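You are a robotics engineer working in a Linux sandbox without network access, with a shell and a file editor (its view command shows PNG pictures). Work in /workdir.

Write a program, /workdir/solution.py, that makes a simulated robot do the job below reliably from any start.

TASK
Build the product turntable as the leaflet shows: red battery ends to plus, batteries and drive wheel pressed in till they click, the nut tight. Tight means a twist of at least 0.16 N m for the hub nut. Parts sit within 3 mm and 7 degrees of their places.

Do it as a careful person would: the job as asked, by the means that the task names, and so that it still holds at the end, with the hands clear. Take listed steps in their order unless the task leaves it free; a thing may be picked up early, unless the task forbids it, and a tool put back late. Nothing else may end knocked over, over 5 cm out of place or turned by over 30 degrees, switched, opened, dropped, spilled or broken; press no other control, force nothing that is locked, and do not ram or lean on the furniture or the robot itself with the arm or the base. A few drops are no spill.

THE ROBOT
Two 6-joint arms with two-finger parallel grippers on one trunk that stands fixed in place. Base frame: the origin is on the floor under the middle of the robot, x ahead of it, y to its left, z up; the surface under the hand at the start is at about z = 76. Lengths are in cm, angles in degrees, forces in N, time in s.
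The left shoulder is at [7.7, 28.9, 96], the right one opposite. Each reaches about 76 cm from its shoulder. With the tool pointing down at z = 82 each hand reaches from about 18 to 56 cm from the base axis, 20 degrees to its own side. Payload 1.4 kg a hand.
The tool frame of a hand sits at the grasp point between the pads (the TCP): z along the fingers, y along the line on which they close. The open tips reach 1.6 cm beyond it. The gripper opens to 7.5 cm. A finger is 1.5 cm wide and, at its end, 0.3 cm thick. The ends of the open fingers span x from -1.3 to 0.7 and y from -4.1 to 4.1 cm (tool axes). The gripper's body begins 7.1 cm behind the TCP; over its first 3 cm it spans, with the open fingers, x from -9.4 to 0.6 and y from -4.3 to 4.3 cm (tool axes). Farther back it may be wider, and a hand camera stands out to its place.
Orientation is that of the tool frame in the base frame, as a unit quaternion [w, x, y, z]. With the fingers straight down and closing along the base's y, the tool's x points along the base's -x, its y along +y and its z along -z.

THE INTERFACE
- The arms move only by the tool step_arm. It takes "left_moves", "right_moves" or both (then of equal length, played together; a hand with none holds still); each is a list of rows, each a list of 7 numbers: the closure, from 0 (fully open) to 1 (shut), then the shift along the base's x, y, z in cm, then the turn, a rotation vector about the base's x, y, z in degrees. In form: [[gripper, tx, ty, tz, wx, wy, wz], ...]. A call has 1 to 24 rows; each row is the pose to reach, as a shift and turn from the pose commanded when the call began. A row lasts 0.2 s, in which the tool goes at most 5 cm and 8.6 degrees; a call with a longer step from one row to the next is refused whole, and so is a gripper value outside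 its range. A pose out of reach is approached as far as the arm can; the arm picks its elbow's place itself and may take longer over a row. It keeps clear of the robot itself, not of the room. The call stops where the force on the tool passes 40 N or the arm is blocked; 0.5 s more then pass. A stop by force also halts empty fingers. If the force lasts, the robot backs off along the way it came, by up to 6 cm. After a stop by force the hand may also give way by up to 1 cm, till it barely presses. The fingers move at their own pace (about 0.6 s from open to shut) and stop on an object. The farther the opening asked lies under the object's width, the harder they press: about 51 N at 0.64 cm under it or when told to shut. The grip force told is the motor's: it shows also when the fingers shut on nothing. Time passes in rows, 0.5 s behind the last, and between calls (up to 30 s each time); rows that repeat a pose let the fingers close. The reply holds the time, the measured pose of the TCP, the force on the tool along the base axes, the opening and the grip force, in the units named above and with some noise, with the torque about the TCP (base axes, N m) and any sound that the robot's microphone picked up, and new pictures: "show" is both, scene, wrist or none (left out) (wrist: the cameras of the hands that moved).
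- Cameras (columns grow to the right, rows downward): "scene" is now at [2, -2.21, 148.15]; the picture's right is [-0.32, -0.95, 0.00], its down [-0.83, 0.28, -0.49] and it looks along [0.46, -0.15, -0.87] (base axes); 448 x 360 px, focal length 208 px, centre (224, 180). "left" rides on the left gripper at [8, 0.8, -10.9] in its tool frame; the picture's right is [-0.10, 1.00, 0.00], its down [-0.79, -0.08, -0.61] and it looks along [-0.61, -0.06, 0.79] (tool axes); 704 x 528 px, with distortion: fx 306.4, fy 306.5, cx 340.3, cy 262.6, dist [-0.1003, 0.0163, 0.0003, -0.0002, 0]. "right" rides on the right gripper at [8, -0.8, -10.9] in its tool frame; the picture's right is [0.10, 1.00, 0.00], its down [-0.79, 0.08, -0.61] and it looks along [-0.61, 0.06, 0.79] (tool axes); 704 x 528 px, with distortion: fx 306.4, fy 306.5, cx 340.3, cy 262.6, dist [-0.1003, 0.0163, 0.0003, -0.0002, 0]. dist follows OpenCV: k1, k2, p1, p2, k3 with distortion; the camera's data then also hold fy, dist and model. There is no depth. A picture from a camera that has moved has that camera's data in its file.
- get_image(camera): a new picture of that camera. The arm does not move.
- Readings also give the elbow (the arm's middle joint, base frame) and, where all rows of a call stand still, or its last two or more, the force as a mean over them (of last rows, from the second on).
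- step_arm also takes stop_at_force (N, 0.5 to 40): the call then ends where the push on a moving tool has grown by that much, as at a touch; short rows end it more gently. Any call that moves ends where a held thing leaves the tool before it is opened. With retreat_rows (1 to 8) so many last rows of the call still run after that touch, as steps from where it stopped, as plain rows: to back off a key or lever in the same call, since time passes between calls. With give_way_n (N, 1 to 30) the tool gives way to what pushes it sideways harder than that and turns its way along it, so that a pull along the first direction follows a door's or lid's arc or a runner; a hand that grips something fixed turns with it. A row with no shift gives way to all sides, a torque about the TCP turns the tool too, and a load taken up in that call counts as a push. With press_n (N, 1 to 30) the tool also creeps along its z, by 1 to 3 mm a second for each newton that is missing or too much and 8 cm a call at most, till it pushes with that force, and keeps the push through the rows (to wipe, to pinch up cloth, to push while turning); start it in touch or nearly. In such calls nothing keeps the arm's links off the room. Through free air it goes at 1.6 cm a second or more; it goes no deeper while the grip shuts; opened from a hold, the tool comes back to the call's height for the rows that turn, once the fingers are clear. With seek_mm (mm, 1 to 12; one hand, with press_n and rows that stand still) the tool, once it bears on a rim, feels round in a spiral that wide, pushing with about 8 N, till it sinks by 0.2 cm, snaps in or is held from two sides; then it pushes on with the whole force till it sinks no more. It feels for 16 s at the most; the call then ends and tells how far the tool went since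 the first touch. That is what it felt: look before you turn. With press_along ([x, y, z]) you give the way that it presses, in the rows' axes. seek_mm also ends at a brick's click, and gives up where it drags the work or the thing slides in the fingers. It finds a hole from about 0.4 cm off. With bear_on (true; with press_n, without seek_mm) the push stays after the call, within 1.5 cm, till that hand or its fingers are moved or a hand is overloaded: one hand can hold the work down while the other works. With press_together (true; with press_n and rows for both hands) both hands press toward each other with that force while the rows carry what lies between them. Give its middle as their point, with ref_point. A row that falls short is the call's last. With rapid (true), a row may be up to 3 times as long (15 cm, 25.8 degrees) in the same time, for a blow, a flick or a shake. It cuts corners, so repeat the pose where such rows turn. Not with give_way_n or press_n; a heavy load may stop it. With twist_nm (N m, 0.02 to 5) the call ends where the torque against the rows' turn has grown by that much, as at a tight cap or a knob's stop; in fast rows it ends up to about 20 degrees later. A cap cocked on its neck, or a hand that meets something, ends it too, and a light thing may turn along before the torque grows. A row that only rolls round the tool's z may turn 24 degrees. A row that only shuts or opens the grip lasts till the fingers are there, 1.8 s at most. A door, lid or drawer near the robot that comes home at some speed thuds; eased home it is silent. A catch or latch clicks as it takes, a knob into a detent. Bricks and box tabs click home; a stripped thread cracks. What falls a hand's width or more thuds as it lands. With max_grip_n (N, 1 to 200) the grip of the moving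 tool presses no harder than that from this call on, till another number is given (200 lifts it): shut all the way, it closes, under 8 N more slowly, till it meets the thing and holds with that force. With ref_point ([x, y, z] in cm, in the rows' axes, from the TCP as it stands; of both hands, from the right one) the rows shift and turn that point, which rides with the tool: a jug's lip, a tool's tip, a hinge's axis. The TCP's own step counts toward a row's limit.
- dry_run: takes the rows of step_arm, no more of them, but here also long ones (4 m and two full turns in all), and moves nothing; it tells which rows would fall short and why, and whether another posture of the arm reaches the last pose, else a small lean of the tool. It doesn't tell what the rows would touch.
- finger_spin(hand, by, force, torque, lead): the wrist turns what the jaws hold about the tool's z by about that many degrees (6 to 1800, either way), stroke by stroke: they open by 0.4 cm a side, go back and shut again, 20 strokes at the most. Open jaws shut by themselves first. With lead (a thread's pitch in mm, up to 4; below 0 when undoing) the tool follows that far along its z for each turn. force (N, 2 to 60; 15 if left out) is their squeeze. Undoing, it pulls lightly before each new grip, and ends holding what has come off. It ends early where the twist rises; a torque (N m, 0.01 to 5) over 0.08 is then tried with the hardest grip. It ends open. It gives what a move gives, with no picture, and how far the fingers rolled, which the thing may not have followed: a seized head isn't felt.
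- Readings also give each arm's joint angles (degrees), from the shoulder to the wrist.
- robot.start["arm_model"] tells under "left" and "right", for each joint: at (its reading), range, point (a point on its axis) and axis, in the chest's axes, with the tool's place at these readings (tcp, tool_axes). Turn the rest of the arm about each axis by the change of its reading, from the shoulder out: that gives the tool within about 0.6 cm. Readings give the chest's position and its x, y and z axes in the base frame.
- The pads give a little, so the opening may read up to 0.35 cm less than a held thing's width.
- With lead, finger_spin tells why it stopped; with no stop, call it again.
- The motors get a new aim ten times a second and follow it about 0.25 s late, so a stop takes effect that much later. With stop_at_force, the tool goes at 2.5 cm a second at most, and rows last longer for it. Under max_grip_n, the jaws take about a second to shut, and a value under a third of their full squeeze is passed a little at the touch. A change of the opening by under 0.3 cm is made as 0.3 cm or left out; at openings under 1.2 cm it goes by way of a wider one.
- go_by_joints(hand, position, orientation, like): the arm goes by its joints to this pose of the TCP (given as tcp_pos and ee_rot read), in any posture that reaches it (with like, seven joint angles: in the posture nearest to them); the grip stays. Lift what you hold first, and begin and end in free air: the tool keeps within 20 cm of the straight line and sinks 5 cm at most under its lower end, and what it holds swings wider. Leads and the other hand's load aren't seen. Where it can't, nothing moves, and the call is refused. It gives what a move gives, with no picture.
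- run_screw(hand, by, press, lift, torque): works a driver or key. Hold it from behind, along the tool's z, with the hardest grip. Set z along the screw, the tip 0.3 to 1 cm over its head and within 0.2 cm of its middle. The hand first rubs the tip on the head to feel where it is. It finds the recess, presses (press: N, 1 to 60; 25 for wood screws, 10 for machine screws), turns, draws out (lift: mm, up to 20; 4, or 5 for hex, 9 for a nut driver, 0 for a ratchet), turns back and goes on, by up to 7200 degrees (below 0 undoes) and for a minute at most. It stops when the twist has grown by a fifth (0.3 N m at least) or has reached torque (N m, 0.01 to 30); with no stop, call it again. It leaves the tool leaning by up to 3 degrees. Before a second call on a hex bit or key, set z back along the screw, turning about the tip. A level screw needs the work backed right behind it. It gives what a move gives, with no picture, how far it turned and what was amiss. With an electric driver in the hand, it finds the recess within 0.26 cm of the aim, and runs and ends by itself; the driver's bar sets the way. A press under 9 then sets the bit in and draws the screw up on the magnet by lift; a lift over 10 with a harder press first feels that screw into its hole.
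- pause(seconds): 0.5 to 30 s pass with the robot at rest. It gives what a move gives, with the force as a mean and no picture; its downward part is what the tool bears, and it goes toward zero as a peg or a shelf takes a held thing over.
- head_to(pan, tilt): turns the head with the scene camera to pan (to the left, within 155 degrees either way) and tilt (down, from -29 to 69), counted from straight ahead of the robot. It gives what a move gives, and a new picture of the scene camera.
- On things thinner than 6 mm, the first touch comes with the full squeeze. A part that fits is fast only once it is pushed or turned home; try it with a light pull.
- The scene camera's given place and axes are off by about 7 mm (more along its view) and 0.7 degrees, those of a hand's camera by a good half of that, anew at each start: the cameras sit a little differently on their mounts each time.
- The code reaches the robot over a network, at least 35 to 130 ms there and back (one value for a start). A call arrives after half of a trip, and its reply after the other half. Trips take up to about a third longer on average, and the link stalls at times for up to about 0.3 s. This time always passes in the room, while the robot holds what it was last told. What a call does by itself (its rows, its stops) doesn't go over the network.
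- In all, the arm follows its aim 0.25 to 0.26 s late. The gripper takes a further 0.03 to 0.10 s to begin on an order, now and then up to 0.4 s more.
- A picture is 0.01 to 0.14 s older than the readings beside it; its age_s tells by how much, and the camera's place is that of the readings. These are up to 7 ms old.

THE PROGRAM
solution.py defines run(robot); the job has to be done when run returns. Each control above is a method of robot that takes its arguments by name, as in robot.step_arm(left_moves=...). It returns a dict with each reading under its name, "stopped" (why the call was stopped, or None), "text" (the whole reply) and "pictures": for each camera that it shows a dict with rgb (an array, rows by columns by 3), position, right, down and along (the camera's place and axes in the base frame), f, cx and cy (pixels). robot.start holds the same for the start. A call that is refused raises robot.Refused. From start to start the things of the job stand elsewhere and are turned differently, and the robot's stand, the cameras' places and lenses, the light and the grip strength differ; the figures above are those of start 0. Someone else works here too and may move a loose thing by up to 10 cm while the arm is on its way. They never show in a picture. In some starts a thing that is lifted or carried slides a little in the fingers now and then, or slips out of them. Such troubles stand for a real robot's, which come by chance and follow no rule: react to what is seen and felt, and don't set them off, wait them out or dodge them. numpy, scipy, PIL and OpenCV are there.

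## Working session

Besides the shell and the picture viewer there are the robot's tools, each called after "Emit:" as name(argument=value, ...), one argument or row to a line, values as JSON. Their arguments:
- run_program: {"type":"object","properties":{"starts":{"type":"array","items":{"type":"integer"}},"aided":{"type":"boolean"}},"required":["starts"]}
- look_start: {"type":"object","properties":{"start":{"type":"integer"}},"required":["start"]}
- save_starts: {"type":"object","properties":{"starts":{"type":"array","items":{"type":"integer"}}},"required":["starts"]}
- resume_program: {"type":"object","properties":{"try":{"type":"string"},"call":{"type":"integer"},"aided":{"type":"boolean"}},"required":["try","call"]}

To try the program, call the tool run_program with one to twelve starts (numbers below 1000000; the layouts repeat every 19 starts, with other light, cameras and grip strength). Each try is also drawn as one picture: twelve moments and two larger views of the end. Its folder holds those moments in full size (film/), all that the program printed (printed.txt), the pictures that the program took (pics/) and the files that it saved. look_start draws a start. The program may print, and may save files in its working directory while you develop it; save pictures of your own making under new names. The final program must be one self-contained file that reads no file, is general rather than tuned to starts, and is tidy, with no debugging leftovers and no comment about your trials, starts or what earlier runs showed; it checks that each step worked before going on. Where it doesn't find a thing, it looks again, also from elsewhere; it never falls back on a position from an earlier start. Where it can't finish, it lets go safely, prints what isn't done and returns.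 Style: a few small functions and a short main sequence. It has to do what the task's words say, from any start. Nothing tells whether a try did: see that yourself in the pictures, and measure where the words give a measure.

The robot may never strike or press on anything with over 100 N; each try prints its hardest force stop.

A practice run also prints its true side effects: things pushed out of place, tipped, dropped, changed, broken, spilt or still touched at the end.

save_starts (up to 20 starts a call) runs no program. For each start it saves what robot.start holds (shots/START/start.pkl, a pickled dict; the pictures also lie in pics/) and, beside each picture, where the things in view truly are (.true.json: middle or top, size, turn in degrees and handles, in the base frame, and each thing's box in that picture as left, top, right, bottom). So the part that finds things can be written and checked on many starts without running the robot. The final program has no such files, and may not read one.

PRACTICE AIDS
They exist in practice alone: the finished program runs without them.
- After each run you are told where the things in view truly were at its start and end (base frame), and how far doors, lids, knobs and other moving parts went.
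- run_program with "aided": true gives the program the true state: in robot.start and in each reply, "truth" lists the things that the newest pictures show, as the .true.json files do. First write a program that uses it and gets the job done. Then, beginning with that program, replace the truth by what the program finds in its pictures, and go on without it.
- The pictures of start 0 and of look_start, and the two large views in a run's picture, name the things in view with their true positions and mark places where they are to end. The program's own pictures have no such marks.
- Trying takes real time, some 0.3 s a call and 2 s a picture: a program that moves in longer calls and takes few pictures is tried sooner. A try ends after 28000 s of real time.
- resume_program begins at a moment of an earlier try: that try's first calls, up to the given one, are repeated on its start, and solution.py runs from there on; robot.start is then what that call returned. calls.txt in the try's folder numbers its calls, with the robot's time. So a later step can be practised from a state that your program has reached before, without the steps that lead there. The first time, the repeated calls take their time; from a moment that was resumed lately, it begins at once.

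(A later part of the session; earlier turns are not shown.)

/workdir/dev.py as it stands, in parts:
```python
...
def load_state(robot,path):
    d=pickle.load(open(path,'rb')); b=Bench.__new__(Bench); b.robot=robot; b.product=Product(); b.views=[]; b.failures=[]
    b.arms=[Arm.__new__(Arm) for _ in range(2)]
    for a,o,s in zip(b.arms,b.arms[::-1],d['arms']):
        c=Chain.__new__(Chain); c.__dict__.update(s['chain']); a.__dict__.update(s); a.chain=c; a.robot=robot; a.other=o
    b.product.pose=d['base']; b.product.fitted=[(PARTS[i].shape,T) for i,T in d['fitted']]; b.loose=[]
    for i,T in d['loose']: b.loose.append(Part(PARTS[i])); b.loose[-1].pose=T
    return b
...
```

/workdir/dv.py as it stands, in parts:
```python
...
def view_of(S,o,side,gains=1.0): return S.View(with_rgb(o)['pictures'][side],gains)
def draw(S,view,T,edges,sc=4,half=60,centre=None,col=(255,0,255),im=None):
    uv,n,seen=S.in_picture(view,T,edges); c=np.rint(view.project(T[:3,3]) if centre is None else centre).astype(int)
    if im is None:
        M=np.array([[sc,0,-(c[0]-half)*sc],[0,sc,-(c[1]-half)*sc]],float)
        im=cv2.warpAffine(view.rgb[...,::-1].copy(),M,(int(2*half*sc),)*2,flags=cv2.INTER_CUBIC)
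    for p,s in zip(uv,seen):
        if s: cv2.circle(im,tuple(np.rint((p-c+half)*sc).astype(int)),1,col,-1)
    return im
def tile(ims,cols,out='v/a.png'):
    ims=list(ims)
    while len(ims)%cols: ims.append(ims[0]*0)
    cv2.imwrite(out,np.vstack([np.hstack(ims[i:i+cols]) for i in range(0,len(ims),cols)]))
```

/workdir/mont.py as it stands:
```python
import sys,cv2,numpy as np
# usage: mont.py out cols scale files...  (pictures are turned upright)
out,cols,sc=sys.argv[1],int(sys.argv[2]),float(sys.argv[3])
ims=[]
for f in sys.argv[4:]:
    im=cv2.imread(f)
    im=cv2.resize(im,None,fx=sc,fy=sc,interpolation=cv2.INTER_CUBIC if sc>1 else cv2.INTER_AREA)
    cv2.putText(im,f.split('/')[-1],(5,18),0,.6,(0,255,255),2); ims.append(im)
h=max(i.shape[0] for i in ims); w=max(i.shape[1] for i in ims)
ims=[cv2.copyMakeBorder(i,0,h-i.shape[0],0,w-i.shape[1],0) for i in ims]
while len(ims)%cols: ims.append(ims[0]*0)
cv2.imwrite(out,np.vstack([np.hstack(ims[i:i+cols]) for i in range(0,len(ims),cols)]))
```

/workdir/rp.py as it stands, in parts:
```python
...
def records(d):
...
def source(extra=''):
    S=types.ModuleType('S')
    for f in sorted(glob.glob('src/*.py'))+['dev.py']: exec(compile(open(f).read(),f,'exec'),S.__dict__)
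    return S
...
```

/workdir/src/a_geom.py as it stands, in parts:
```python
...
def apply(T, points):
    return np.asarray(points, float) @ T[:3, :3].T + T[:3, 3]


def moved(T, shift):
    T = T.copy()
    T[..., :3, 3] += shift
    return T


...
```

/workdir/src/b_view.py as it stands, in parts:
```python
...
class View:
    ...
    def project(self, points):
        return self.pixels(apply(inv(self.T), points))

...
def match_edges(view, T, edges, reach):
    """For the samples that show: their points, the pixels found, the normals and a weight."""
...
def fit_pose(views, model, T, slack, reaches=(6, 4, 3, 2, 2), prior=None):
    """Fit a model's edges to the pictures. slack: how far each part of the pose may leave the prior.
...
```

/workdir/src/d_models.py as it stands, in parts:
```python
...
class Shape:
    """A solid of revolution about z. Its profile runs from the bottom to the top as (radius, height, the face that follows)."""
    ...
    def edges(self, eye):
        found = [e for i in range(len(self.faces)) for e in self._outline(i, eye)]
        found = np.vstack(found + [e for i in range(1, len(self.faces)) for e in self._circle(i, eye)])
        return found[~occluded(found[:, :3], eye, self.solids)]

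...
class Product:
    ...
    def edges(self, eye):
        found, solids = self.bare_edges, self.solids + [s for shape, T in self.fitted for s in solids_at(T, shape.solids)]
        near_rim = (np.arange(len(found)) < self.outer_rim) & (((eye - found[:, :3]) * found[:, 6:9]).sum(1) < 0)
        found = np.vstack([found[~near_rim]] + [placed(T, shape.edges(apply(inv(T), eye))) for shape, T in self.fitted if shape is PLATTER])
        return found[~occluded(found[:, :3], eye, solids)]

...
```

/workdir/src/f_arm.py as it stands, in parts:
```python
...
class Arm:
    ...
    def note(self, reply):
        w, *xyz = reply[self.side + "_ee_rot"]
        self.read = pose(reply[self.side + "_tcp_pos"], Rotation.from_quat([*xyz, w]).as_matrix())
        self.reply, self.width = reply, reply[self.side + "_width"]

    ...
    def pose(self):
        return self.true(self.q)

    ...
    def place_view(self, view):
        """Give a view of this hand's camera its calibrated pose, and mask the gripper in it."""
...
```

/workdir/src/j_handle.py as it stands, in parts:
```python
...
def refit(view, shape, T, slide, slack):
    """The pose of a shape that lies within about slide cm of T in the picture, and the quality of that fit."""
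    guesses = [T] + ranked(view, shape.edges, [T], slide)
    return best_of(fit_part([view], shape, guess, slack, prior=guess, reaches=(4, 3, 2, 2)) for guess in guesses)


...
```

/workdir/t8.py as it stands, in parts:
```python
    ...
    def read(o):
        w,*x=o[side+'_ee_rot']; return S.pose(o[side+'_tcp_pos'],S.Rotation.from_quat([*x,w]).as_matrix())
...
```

```bash
cd /workdir && cat dev.py ex.py mk.sh rp.py dv.py; tail -20 runs/018_start0/calls.txt; ls runs/018_start0
```

```text
# ================================================================ development only
import pickle, time, builtins, os
np.set_printoptions(suppress=True,precision=2,linewidth=200)
REPLAY=os.environ.get('REPLAY')
LOG=None if REPLAY else open('log.txt','w')
SPY=[]
def log(*a): builtins.print(f'[{SPY[0].n if SPY else 0}]',*a,file=LOG,flush=True)
TRUTH={}
def _strip(o):
    o=dict(o)
    if o.get('pictures'): o['pictures']={k:{a:b for a,b in p.items() if a!='rgb'} for k,p in o['pictures'].items()}
    return o
QUIET=('time_s','left joints','right joints','stops so far','left_','right_','chest','head pan','picture','Picture','truth')
class Spy:
    def __init__(s,r):
        s.r=r; s.n=0; s.start=r.start; s.Refused=r.Refused; s.take(r.start); SPY[:]=[s]
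        s.f=None if REPLAY else open('calls.pkl','wb')
        s.save('start',{},r.start)
    def save(s,k,a,o):
        if s.f: pickle.dump((k,a,_strip(o)),s.f); s.f.flush()
    def take(s,o):
        if o.get('truth'):
            for n in {t['name'] for t in o['truth']}: TRUTH[n]=[t for t in o['truth'] if t['name']==n]
    def __getattr__(s,k):
        def f(**a):
            try: o=getattr(s.r,k)(**a)
            except s.Refused as e:
                s.save(k,a,{'refused':str(e)}); log('REFUSED',k,e); raise
            s.n+=1; s.take(o); s.save(k,a,o)
            extra=[l for l in o.get('text','').split('\n') if l.strip() and not l.startswith(QUIET)]
            if (o.get('stopped') or extra) and k!='get_image': log('>>',k,o.get('stopped'),' / '.join(extra)[:400])
            return o
        return f
_look=Arm.look
def look(self):
    v=_look(self); v.n=self.robot.n; v.side=self.side; v.gains=self.gains; VIEWS.append(v); return v
Arm.look=look
VIEWS=[]

def save_state(b,tag):
    arms=[{k:v for k,v in a.__dict__.items() if k not in('robot','other','reply')} for a in b.arms]
    names={id(k.shape):i for i,k in enumerate(PARTS)}
    for a in arms: a['chain']=a['chain'].__dict__
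    pickle.dump(dict(arms=arms,base=b.product.pose,fitted=[(names[id(s)],T) for s,T in b.product.fitted],loose=[(names[id(p.shape)],p.pose) for p in b.loose]),open(f'state_{tag}.pkl','wb'))
    log('STATE',tag,'call',b.robot.n)
def load_state(robot,path):
    d=pickle.load(open(path,'rb')); b=Bench.__new__(Bench); b.robot=robot; b.product=Product(); b.views=[]; b.failures=[]
    b.arms=[Arm.__new__(Arm) for _ in range(2)]
    for a,o,s in zip(b.arms,b.arms[::-1],d['arms']):
        c=Chain.__new__(Chain); c.__dict__.update(s['chain']); a.__dict__.update(s); a.chain=c; a.robot=robot; a.other=o
    b.product.pose=d['base']; b.product.fitted=[(PARTS[i].shape,T) for i,T in d['fitted']]; b.loose=[]
    for i,T in d['loose']: b.loose.append(Part(PARTS[i])); b.loose[-1].pose=T
    return b
def rel_truth(name):
    B=TRUTH['turntable base'][0]; R=rot(Z*B['yaw'])
    return [(R.T@(np.array(t['centre'])-B['centre'])+Z*3.9,t['yaw']-B['yaw'],t.get('tilt')) for t in TRUTH.get(name,[]) if norm(np.array(t['centre'])[:2]-B['centre'][:2])<9]
def feel(arm,b,h,what):
    log(what,(inv(b.product.pose)@arm.pose@h.hold)[:3,3],arm.reply[arm.side+'_ft_force'],arm.reply[arm.side+'_moment'],arm.width,'lead',round(arm.lead(-Z),2))
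SEATS={7:(PLATTERS,pose(Z*4.85),5.2,1),8:(NUTS,pose(Z*7.05),2.3,1)}
def do(b,i):
        kind,seat,hover,deep=SEATS[i]
        part=[p for p in b.loose if p.kind is kind][0]
        carry,whole=plan(b.arms,kind,part.pose,b.product.pose@seat,hover,lambda:[],b.obstacles(part))
        if kind is PLATTERS:
            carry.arm.other.park(); carry.arm.travel(moved(carry.end,Z*hover)@carry.grip.T,OPEN); b.see_base(carry.arm.look())
        b.inspect(carry.arm,part)
        carry,whole=plan([carry.arm],kind,part.pose,b.product.pose@seat,hover,lambda:[],b.obstacles(part))
        s=inv(b.product.pose)@carry.end
        h=Hand(b,part,carry); h.take(); h.bring(s,hover); arm=h.arm
        down=-b.product.pose[:3,2]
        while arm.lead(down)<deep+.5:
            heard=arm.push(down*.7); feel(arm,b,h,'push')
            if heard: break
        arm.push(-down*(arm.lead(down)-.2),1); feel(arm,b,h,'eased')
        v=arm.look(); h.see_hold(v); log('seen',(inv(b.product.pose)@part.pose)[:3,[3,2]].T.ravel(),rel_truth(kind.name))
        h.let_go(); feel(arm,b,h,'risen'); arm.look(); log('after',rel_truth(kind.name))
        b.loose.remove(part); b.product.fitted.append((kind.shape,s)); save_state(b,i+1)
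        return arm
def run(robot):
    b=load_state(Spy(robot),'/workdir/runs/017_start0/state_7.pkl')
    arm=do(b,7)
    c=b.product.pose[:3,3]+Z*4
    for turn,slope,d in((0,.3,22),(-50,1.5,24),(0,1.8,24),(50,1.5,24),(0,.8,17)):
        wish=rot(Z*turn)@unit((c-arm.chain.foot)*[1,1,0])*slope-Z
        cost,T=arm.vantage(c,wish,d,b.obstacles(),80); arm.travel(T,OPEN); arm.look()
    save_state(b,'8b')
    pickle.dump([(v.n,v.T) for v in VIEWS],open('views.pkl','wb'))
#!/bin/sh
cat src/*.py dev.py ${1:-ex.py} > solution.py && python -c "import ast;ast.parse(open('solution.py').read())"
"""Replay of a recorded run: from rp import *; S,robot=load('runs/010_start0')"""
import os,pickle,glob,sys,cv2,numpy as np,types
os.environ['REPLAY']='1'
class Refused(Exception): pass
class End(BaseException): pass
def records(d):
    out=[]
    with open(d+'/calls.pkl','rb') as f:
        while True:
            try: out.append(pickle.load(f))
            except EOFError: break
    files={c:sorted(glob.glob(f'{d}/pics/*_{c}.png'),key=lambda p:int(os.path.basename(p).split('_')[0])) for c in('scene','left','right')}
    for k,a,o in out:
        for c,p in (o.get('pictures') or {}).items(): p['file']=files[c].pop(0) if files[c] else None
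    return out
def with_rgb(o):
    o=dict(o)
    if o.get('pictures'): o['pictures']={c:dict(p,rgb=cv2.imread(p['file'])[...,::-1].copy()) for c,p in o['pictures'].items()}
    return o
class Robot:
    Refused=Refused
    def __init__(s,d,stop=10**9): s.rec=records(d); s.start=with_rgb(s.rec[0][2]); s.i=0; s.stop=stop; s.warned=False
    def __getattr__(s,k):
        def f(**a):
            s.i+=1
            if s.i>=len(s.rec) or s.i>s.stop: raise End()
            n,b,o=s.rec[s.i]
            if n!=k: print('replay: call',s.i,'was',n,'now',k); raise End()
            if not s.warned and any(key.endswith('moves') and (np.shape(a[key])!=np.shape(b.get(key)) or abs(np.array(a[key])-b[key]).max()>.05) for key in a):
                print('replay: diverges at',s.i); s.warned=True
            if 'refused' in o: raise Refused(o['refused'])
            return with_rgb(o)
        return f
def module(path='solution.py'):
    S=types.ModuleType('S'); exec(compile(open(path).read(),path,'exec'),S.__dict__); return S
def source(extra=''):
    S=types.ModuleType('S')
    for f in sorted(glob.glob('src/*.py'))+['dev.py']: exec(compile(open(f).read(),f,'exec'),S.__dict__)
    return S
def rundir(x):
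    return sorted(glob.glob(f'runs/{x}*'))[0] if not os.path.isdir(str(x)) else x
"""dev vision helpers"""
from rp import *
def view_of(S,o,side,gains=1.0): return S.View(with_rgb(o)['pictures'][side],gains)
def draw(S,view,T,edges,sc=4,half=60,centre=None,col=(255,0,255),im=None):
    uv,n,seen=S.in_picture(view,T,edges); c=np.rint(view.project(T[:3,3]) if centre is None else centre).astype(int)
    if im is None:
        M=np.array([[sc,0,-(c[0]-half)*sc],[0,sc,-(c[1]-half)*sc]],float)
        im=cv2.warpAffine(view.rgb[...,::-1].copy(),M,(int(2*half*sc),)*2,flags=cv2.INTER_CUBIC)
    for p,s in zip(uv,seen):
        if s: cv2.circle(im,tuple(np.rint((p-c+half)*sc).astype(int)),1,col,-1)
    return im
def tile(ims,cols,out='v/a.png'):
    ims=list(ims)
    while len(ims)%cols: ims.append(ims[0]*0)
    cv2.imwrite(out,np.vstack([np.hstack(ims[i:i+cols]) for i in range(0,len(ims),cols)]))
319 511.6 s step_arm
320 512.7 s step_arm
321 513.7 s step_arm
322 514.7 s step_arm
323 515.7 s step_arm
324 516.7 s step_arm
325 516.8 s get_image
326 517.9 s step_arm
327 519.3 s step_arm
328 519.4 s get_image
329 522.6 s step_arm
330 522.7 s get_image
331 525.2 s step_arm
332 525.3 s get_image
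333 527.7 s step_arm
334 527.8 s get_image
335 530.3 s step_arm
336 530.4 s get_image
337 533.2 s step_arm
338 533.3 s get_image
calls.pkl
calls.txt
film
film.png
log.txt
pics
printed.txt
solution.py
state_8.pkl
state_8b.pkl
views.pkl
```

View /workdir/start0/pics/000_scene.png

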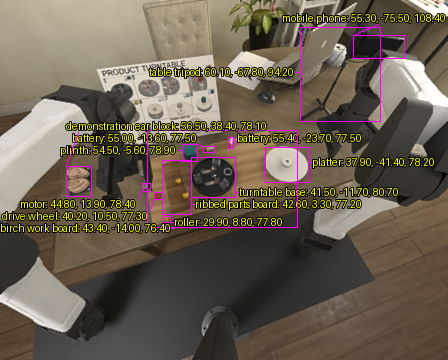

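```bash
cd /workdir && cat runs/018_start0/log.txt | cut -c1-220 | tail -50; ls runs/018_start0/pics | tail -8; ls v | head -50; cat truth.py; python truth.py 2>/dev/null | head -30
```

```text
[0] plan platter to 1 arm right grip 4 0.0007964287950979836 0.0015792549053988002 total 6.002375683700497
[2] base 0.7813253940701801 [ 0.21  0.05  0.05  0.21 -0.39 -0.11]
[5] inspect platter 0.12478389892998457 [(array([ 38.99, -41.04,  78.25]), array([0.  , 0.02, 1.  ]), 0.81)]
[7] inspect platter 0.12527682952627234 [(array([ 39.24, -40.7 ,  78.24]), array([-0.01,  0.  ,  1.  ]), 0.81)]
[7] fused [ 38.99 -40.84  78.5 ] [-0.01  0.01  1.  ] 0.5899392602332916
[7] plan platter to 1 arm right grip 4 0.0004440003429856591 0.0006419976085780404 total 6.001085997951564
[9] see_part 0.9463172825964861 [-0.03 -0.15 -0.24] 0.6616319255924447
[12] see_part 0.935536819950815 [0.1  0.18 0.04] 0.1314833044935677
[14] see_part 0.8727686159209965 [ 0.07  0.03 -0.05] 0.3423908191941885
[14] at part [ 0.07 -0.12 -0.24  0.4   0.7   0.03]
[15] width 4.32 4.2 50.6
[17] hold 0.7420478791278591 [ 0.   -0.02 -0.01  0.04 -0.11  0.  ] [-0.09 -0.02  1.94]
[19] hold 0.710196683740132 [-0.08 -0.   -0.01 -0.14 -0.25 -0.01] [-0.02 -0.02  1.95]
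[19] miss [ 0.67 -0.04  1.67] [-1.06 -0.48 -0.01]
[28] hold 0.710249835697549 [ 0.   -0.    0.    0.01  0.03 -0.  ] [-0.02 -0.02  1.95]
[28] miss [-0.08 -0.09  0.08] [-0.03  0.3  -0.  ]
[33] hold 0.7055024563240818 [ 0.   -0.    0.   -0.01  0.03 -0.  ] [-0.02 -0.02  1.95]
[33] miss [-0.02 -0.06 -0.08] [ 0.05  0.18 -0.  ]
[34] push [-0.02 -0.03  9.22] [0.8, -0.4, -0.7] [-0.02, 0.09, 0.05] 4.28 lead 0.47
[35] push [-0.03 -0.    8.76] [0.0, 0.0, -0.5] [-0.03, 0.07, 0.0] 4.28 lead 0.71
[36] push [-0.03 -0.02  7.94] [0.6, -0.5, -0.6] [0.0, 0.09, 0.05] 4.28 lead 0.58
[37] push [-0.09  0.02  7.25] [-0.9, -1.9, 1.6] [-0.04, 0.0, -0.01] 4.28 lead 0.6
[38] push [-0.08  0.01  7.23] [3.3, -0.4, 6.5] [-0.06, 0.05, -0.01] 4.28 lead 1.27
[39] push [-0.1   0.01  7.22] [2.5, -0.1, 9.1] [-0.12, -0.06, -0.04] 4.28 lead 1.96
[40] eased [-0.08 -0.03  7.29] [-1.7, -1.6, -1.5] [0.02, -0.01, 0.0] 4.28 lead 0.27
[41] hold 0.710466642190647 [ 0.    0.   -0.    0.    0.01 -0.  ] [-0.02 -0.02  1.95]
[41] seen [-0.08 -0.03  7.29 -0.    0.    1.  ] [(array([-0.3 , -0.11,  7.1 ]), 134.0, 1)]
[43] risen [-0.37  0.17 10.68] [-0.4, -0.3, -1.8] [0.05, -0.04, 0.01] 4.78 lead -0.61
[44] after [(array([0. , 0. , 4.9]), 133.0, 0)]
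[44] STATE 8 call 44
[54] STATE 8b call 54
372_right.json
372_right.png
374_right.json
374_right.png
376_right.json
376_right.png
378_right.json
378_right.png
a.png
base.pkl
cal.pkl
e0.pkl
finger.pkl
leaf.png
m.png
m2.png
scenes0.png
scenes12.png
top0.png
top4.png
import json,glob
def things(s):
    out=[]
    for c in ['scene','left','right']:
        for t in json.load(open(f'shots/{s}/pics/000_{c}.true.json'))['things']:
            if not any(o['name']==t['name'] and o['centre']==t['centre'] for o in out): out.append(t)
    return out
if __name__=='__main__':
    import pickle
    for s in range(19):
        d=pickle.load(open(f'shots/{s}/start.pkl','rb'))
        print('---',s,d['left_tcp_pos'],d['right_tcp_pos'],d['head pan, tilt'],d['pictures']['scene']['f'],d['pictures']['left']['f'],d['pictures']['right']['f'],d['chest position'])
        for t in sorted(things(s),key=lambda t:t['name']):
            if t['name'] in('mobile phone','table tripod','demonstration ear block'): continue
            print('  ',t['name'][:12],t['centre'],t.get('yaw'),t.get('tilt'),t.get('foot_top_z'), t['size'] if s<2 else '')
--- 0 [31.39, 11.05, 99.03] [25.52, -47.3, 98.61] [-18.5, 60.8] 208.0 306.4 306.4 [0.01, 0.0, 95.99]
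   battery [55.4, -23.7, 77.5] 148.0 0 [76.8, 78.2] [5.0, 1.4, 1.4]
   battery [55.0, -13.6, 77.5] 97.0 0 [76.8, 78.2] [5.0, 1.4, 1.4]
   birch work b [43.4, -14.0, 76.4] -91.0 0 [76.0, 76.8] [56.0, 29.0, 0.8]
   drive wheel [40.2, 10.5, 77.3] 69.0 0 [76.8, 77.9] [2.7, 2.7, 1.1]
   hub nut [51.3, 13.8, 77.5] -80.0 0 [76.8, 78.3] [3.0, 2.9, 1.5]
   motor [44.8, 13.9, 78.4] -25.0 0 [76.8, 80.1] [2.5, 2.5, 3.3]
   platter [37.9, -41.4, 78.2] 21.0 0 [76.8, 79.7] [17.0, 17.0, 2.9]
   plinth [54.5, -5.6, 78.9] 80.0 0 [76.8, 81.1] [5.4, 5.4, 4.3]
   ribbed parts [42.6, 3.3, 77.2] -91.0 0 [76.8, 77.6] [7.0, 22.0, 0.8]
   roller [29.9, 8.8, 77.8] -118.0 0 [76.8, 78.8] [1.8, 2.0, 2.0]
   roller [36.4, 0.4, 78.4] -101.0 0 [77.4, 79.4] [1.8, 2.0, 2.0]
   roller [43.0, 1.8, 78.5] 127.0 30 [77.0, 79.9] [1.8, 2.0, 2.0]
   turntable ba [41.5, -11.7, 80.7] -91.0 0 [76.8, 84.7] [17.0, 17.0, 7.9]
--- 1 [26.4, 7.81, 98.98] [29.66, -15.2, 102.98] [-16.5, 63.0] 203.3 306.4 306.4 [-0.02, 0.01, 96.01]
   battery [34.0, 18.8, 77.3] 107.0 15 [75.9, 78.6] [5.0, 1.4, 1.4]
   battery [41.7, 5.0, 78.3] -70.0 0 [77.6, 79.0] [5.0, 1.4, 1.4]
   birch work b [37.2, -10.2, 76.4] -90.0 0 [76.0, 76.8] [56.0, 29.0, 0.8]
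   drive wheel [39.9, 15.1, 77.3] 142.0 0 [76.8, 77.9] [2.7, 2.7, 1.1]
   hub nut [47.6, -2.0, 77.5] 108.0 0 [76.8, 78.3] [3.0, 2.9, 1.5]
   motor [47.7, 15.0, 78.4] 77.0 0 [76.8, 80.1] [2.5, 2.5, 3.3]
   platter [34.3, -30.7, 78.2] -179.0 0 [76.8, 79.7] [17.0, 17.0, 2.9]
   plinth [51.4, -21.6, 78.9] 88.0 0 [76.8, 81.1] [5.4, 5.4, 4.3]
   ribbed parts [36.2, 7.1, 77.2] -90.0 0 [76.8, 77.6] [7.0, 22.0, 0.8]
   roller [54.2, -14.7, 76.9] -163.0 90 [76.0, 77.8] [1.8, 2.0, 2.0]
   roller [35.2, 12.4, 77.8] 112.0 0 [76.8, 78.8] [1.8, 2.0, 2.0]
   roller [36.7, 6.1, 78.4] 87.0 22 [77.1, 79.7] [1.8, 2.0, 2.0]
   turntable ba [30.7, -9.4, 80.7] 77.0 0 [76.8, 84.7] [17.0, 17.0, 7.9]
--- 2 [26.72, 45.1, 98.49] [31.33, -11.84, 98.95] [-19.5, 55.9] 224.0 306.4 306.4 [0.01, 0.0, 96.01]
   battery [51.6, 12.0, 78.3] 162.0 11 [77.1, 79.5] 
```

View /workdir/v/leaf.png

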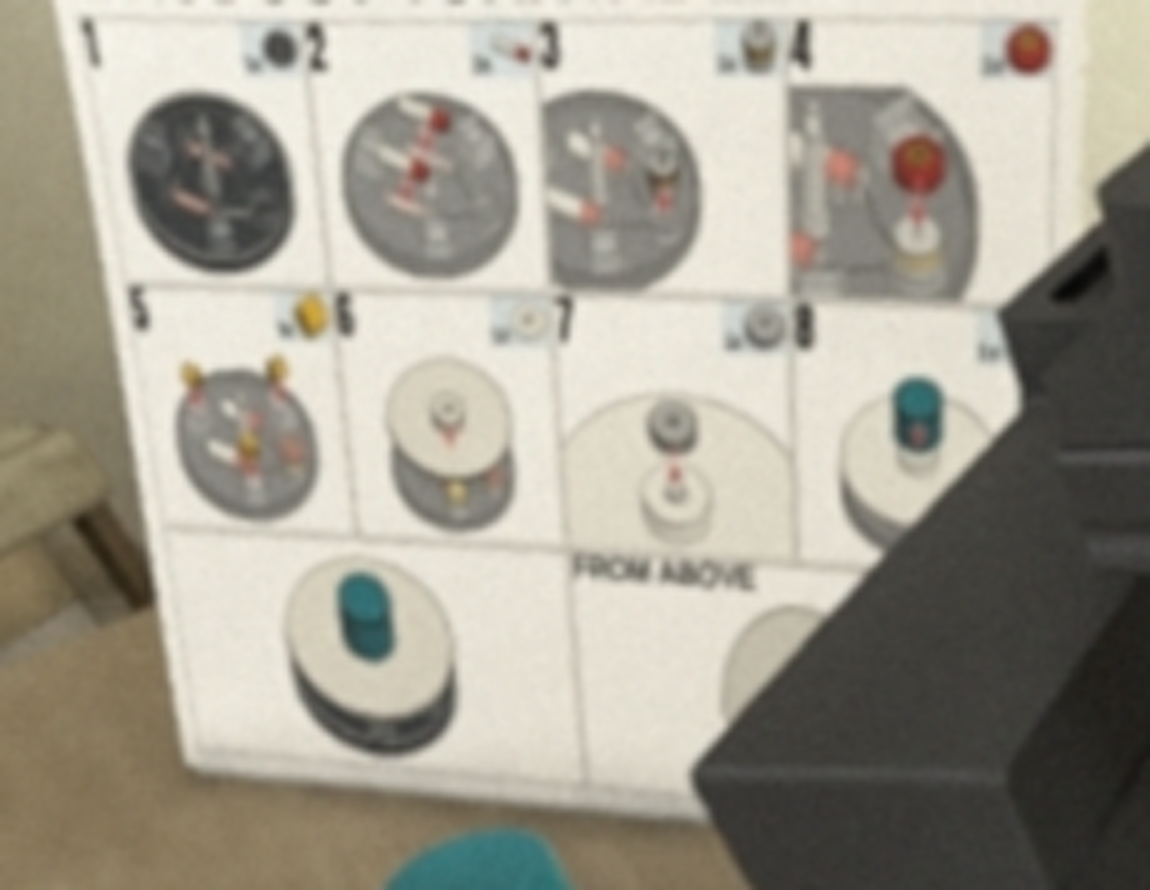

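View /workdir/runs/018_start0/pics/374_right.png

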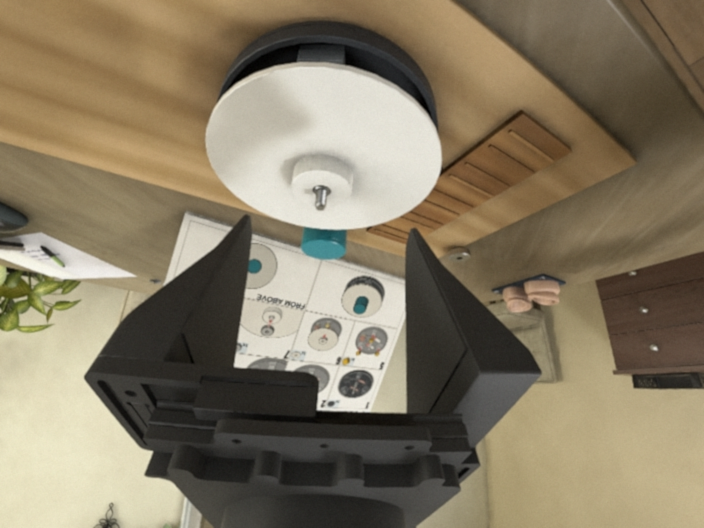

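```bash
cd /workdir && cat t9.py; ls runs/018_start0/pics | wc -l;  ls runs/018_start0/pics | grep png | tr '\n' ' '
```

```text
from dv import *
S=source(); d='runs/018_start0'
rec=[]
with open(d+'/calls.pkl','rb') as f:
    while True:
        try: rec.append(pickle.load(f))
        except EOFError: break
files=sorted(glob.glob(d+'/pics/*_right.png'))[-5:]
st=pickle.load(open(d+'/state_8b.pkl','rb')); VT=dict(pickle.load(open(d+'/views.pkl','rb')))
idx=[i for i,(k,a,o) in enumerate(rec) if k=='get_image'][-5:]
views=[]
for i,f in zip(idx,files):
    o=rec[i][2]; o['pictures']['right']['file']=f; v=view_of(S,o,'right',st['arms'][1]['gains']); v.T=VT[i]; views.append(v)
B=st['base']
def shape(p):
    return S.Shape("white",(0,p[0]-.3,"white"),(8.5,p[0]-.3,"white"),(8.5,p[0],"white"),(p[1],p[0],"plain"),(p[1],p[2],"plain"),(0.8,p[2],"unseen"),(0,p[2]))
sh=shape([4.7,2.2,6.3])
ims=[]
for v in views:
    def model(eye):
        b=S.circle_edge(S.Z*0,8.5,S.DARK); b=b[((eye-b[:,:3])*b[:,6:9]).sum(1)<0]; b[:,6:9]=S.Z
        b=b[~S.occluded(b[:,:3],eye,sh.solids)]
        return np.vstack([sh.edges(eye),b])
    T,q=S.fit_pose([v],model,B,[.3,.3,.3,1,1,1]); print(q,S.gap(B,T))
    e=np.vstack([model(S.apply(np.linalg.inv(T),v.T[:3,3])),S.circle_edge(S.Z*7.9,.42,S.ANY,.1),S.circle_edge(S.Z*6.3,2.2,S.ANY)])
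    ims.append(draw(S,v,T,e,2,150,v.project(S.apply(T,S.Z*4))))
tile(ims,3)
# shared shape parameters, free pose per view
def model_of(p):
    R,top,hr,ht,th=p
    sh=S.Shape("white",(0,top-th,"white"),(R,top-th,"white"),(R,top,"white"),(hr,top,"plain"),(hr,ht,"plain"),(0.8,ht,"white"),(0.63,ht,"hole"),(0,ht))
    def model(eye):
        b=S.circle_edge(S.Z*0,8.5,S.DARK); b=b[((eye-b[:,:3])*b[:,6:9]).sum(1)<0]; b[:,6:9]=S.Z
        b=b[~S.occluded(b[:,:3],eye,sh.solids)]
        return np.vstack([sh.edges(eye),b])
    return model
for R in (8.5,8.6,8.7):
  for top in (4.6,4.7,4.8):
    res=[S.fit_pose([v],model_of([R,top,2.2,6.3,.3]),B,[.3,.3,.3,1,1,1]) for v in views]
    print(R,top,np.array([q for T,q in res]),np.mean([q for T,q in res]).round(3),np.mean([S.gap(B,T) for T,q in res],0))
36
321_right.png 323_right.png 326_right.png 329_right.png 331_right.png 334_right.png 336_right.png 339_right.png 341_right.png 351_right.png 356_right.png 364_right.png 367_right.png 370_right.png 372_right.png 374_right.png 376_right.png 378_right.png 
```

```bash
cd /workdir && python - <<'E'
import re
s=open('rp.py').read()
s=s.replace("""    for k,a,o in out:
        for c,p in (o.get('pictures') or {}).items(): p['file']=files[c].pop(0) if files[c] else None
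""","""    for k,a,o in out[::-1]:
        for c,p in (o.get('pictures') or {}).items(): p['file']=files[c].pop() if files[c] else None
""")
open('rp.py','w').write(s)
E
python mont.py v/m.png 3 0.75 runs/018_start0/pics/{323,329,334,336,339,356}_right.png
```

```text
(no output)
```

View /workdir/v/m.png

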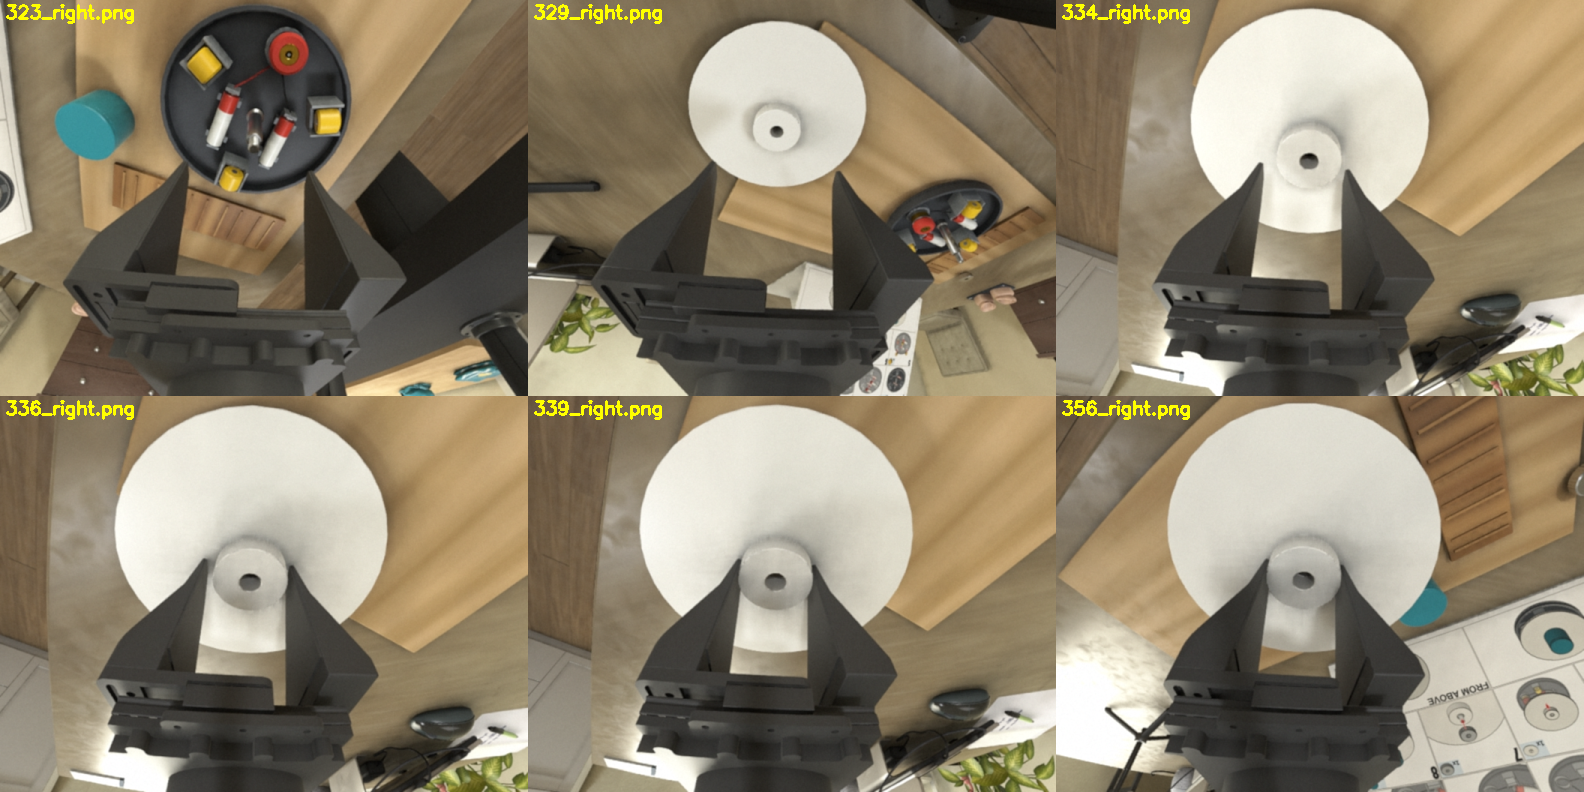

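```bash
cd /workdir && cat > t10.py <<'E'
from dv import *
from scipy.optimize import least_squares
S=source(); d='runs/018_start0'
rec=records(d); st=pickle.load(open(d+'/state_8b.pkl','rb')); VT=dict(pickle.load(open(d+'/views.pkl','rb')))
b=S.load_state(None,d+'/state_8b.pkl'); arm=b.arms[1]
views=[]
for i,(k,a,o) in enumerate(rec):
    if k=='get_image':
        v=view_of(S,o,'right',arm.gains); last=[r[2] for r in rec[:i+1] if 'right_tcp_pos' in r[2]][-1]; arm.note(last)
        v.q,v.width=arm.q,arm.width; arm.place_view(v); v.i=i; v.tool=arm.pose; views.append(v)
B=st['base']
def shape(p):
    R,top,th,hr,bore=p
    return S.Shape("white",(0,top-th,"white"),(R,top-th,"white"),(R,top,"white"),(hr,top,"plain"),(hr,1.45,"plain"),(1.0,1.45,"white"),(bore,1.45,"hole"),(0,1.45))
p0=[8.5,-.15,.3,2.2,.63]
guess={}
for v in views:
    if v.i<=2: continue
    guess[v.i]=S.pose([39.1,-40.8,78.25]) if v.i<=14 else v.tool@S.pose([0,0,1.95],S.DOWN) if v.i<=41 else S.moved(B,S.Z*4.9)
views=[v for v in views if v.i in guess]
ims=[];fit={}
for v in views:
    if 14<v.i<=41: v.hidden[:]=0
    T,q=S.refit(v,shape(p0),guess[v.i],1.0,[.5,.5,.5,3,3,3]); fit[v.i]=T
    print(v.i,round(q,2),(np.linalg.inv(v.tool)@T)[:3,3],(T-guess[v.i])[:3,3])
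    if v.i in(5,7,12,17,33,48): ims.append(draw(S,v,T,shape(p0).edges(S.apply(np.linalg.inv(T),v.T[:3,3])),5,60,v.project(S.apply(T,S.Z*1))))
tile(ims,3)
def score(p):
    sh=shape(p); tot=[]
    for v in views:
        T,q=S.fit_pose([v],sh.edges,fit[v.i],[.5,.5,.5,3,3,3],(3,2,2))
        P,uv,n,w=S.match_edges(v,T,sh.edges(S.apply(np.linalg.inv(T),v.T[:3,3])),2)
        e=((v.project(S.apply(T,P))-uv)*n).sum(1)
        tot.append((w*np.exp(-(e/.6)**2)).sum()/len(w))
    return np.mean(tot)
p=list(p0)
for it in range(2):
  for k,vals in ((1,np.arange(-.45,.11,.05)),(2,[.2,.3,.4,.5,.6]),(3,[2.1,2.15,2.2,2.25]),(4,[.57,.6,.63,.66,.69])):
    sc=[score(p[:k]+[x]+p[k+1:]) for x in vals]; p[k]=vals[int(np.argmax(sc))]; print(k,np.round(vals,2),np.round(sc,3)*100)
print(p)
E
python t10.py
```

```text
5 0.69 [-0.58 -1.15 11.59] [-0.1  -0.25 -0.05]
7 0.74 [-0.33 -0.16 11.4 ] [ 0.15  0.1  -0.07]
9 0.73 [-0.19 -0.68  7.61] [-0.15 -0.19 -0.07]
12 0.68 [0.13 0.27 4.64] [-0.05 -0.02 -0.01]
14 0.62 [-0.09  0.14  2.  ] [ 0.03  0.02 -0.07]
17 0.61 [-0.08 -0.02  2.02] [ 0.02 -0.09 -0.06]
19 0.61 [ 0.   -0.02  2.04] [-0.01 -0.02 -0.09]
28 0.61 [-0.   -0.02  2.03] [-0.01 -0.02 -0.08]
33 0.61 [-0.   -0.02  2.03] [-0.01 -0.02 -0.08]
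41 0.61 [-0.   -0.02  2.03] [-0.01 -0.02 -0.08]
44 0.69 [-0.37 -0.66  7.54] [ 0.04 -0.39  0.19]
46 0.7 [ 0.72 -0.78  9.7 ] [ 0.04 -0.29  0.17]
48 0.63 [-1.74 -0.77 11.35] [ 0.29 -0.43  0.15]
50 0.62 [-1.12 -0.75 11.49] [ 0.51 -0.2   0.08]
52 0.6 [-0.87 -0.37 11.44] [0.26 0.1  0.2 ]
54 0.63 [ 2.18 -0.83  5.36] [ 0.31 -0.2   0.15]
1 [-0.45 -0.4  -0.35 -0.3  -0.25 -0.2  -0.15 -0.1  -0.05 -0.    0.05  0.1 ] [26.1 27.9 31.4 32.1 33.6 35.8 39.6 43.5 45.7 45.4 42.7 38.5]
2 [0.2 0.3 0.4 0.5 0.6] [44.9 45.7 46.1 45.9 45. ]
3 [2.1  2.15 2.2  2.25] [35.4 40.6 46.1 36.9]
4 [0.57 0.6  0.63 0.66 0.69] [42.3 44.7 46.1 43.9 42.1]
1 [-0.45 -0.4  -0.35 -0.3  -0.25 -0.2  -0.15 -0.1  -0.05 -0.    0.05  0.1 ] [26.  26.3 28.8 32.2 33.7 35.8 39.5 43.5 46.1 46.  43.2 39.4]
2 [0.2 0.3 0.4 0.5 0.6] [44.9 45.7 46.1 45.9 45. ]
3 [2.1  2.15 2.2  2.25] [35.4 40.6 46.1 36.9]
4 [0.57 0.6  0.63 0.66 0.69] [42.3 44.7 46.1 43.9 42.1]
[8.5, np.float64(-0.0500000000000001), 0.4, 2.2, 0.63]
```

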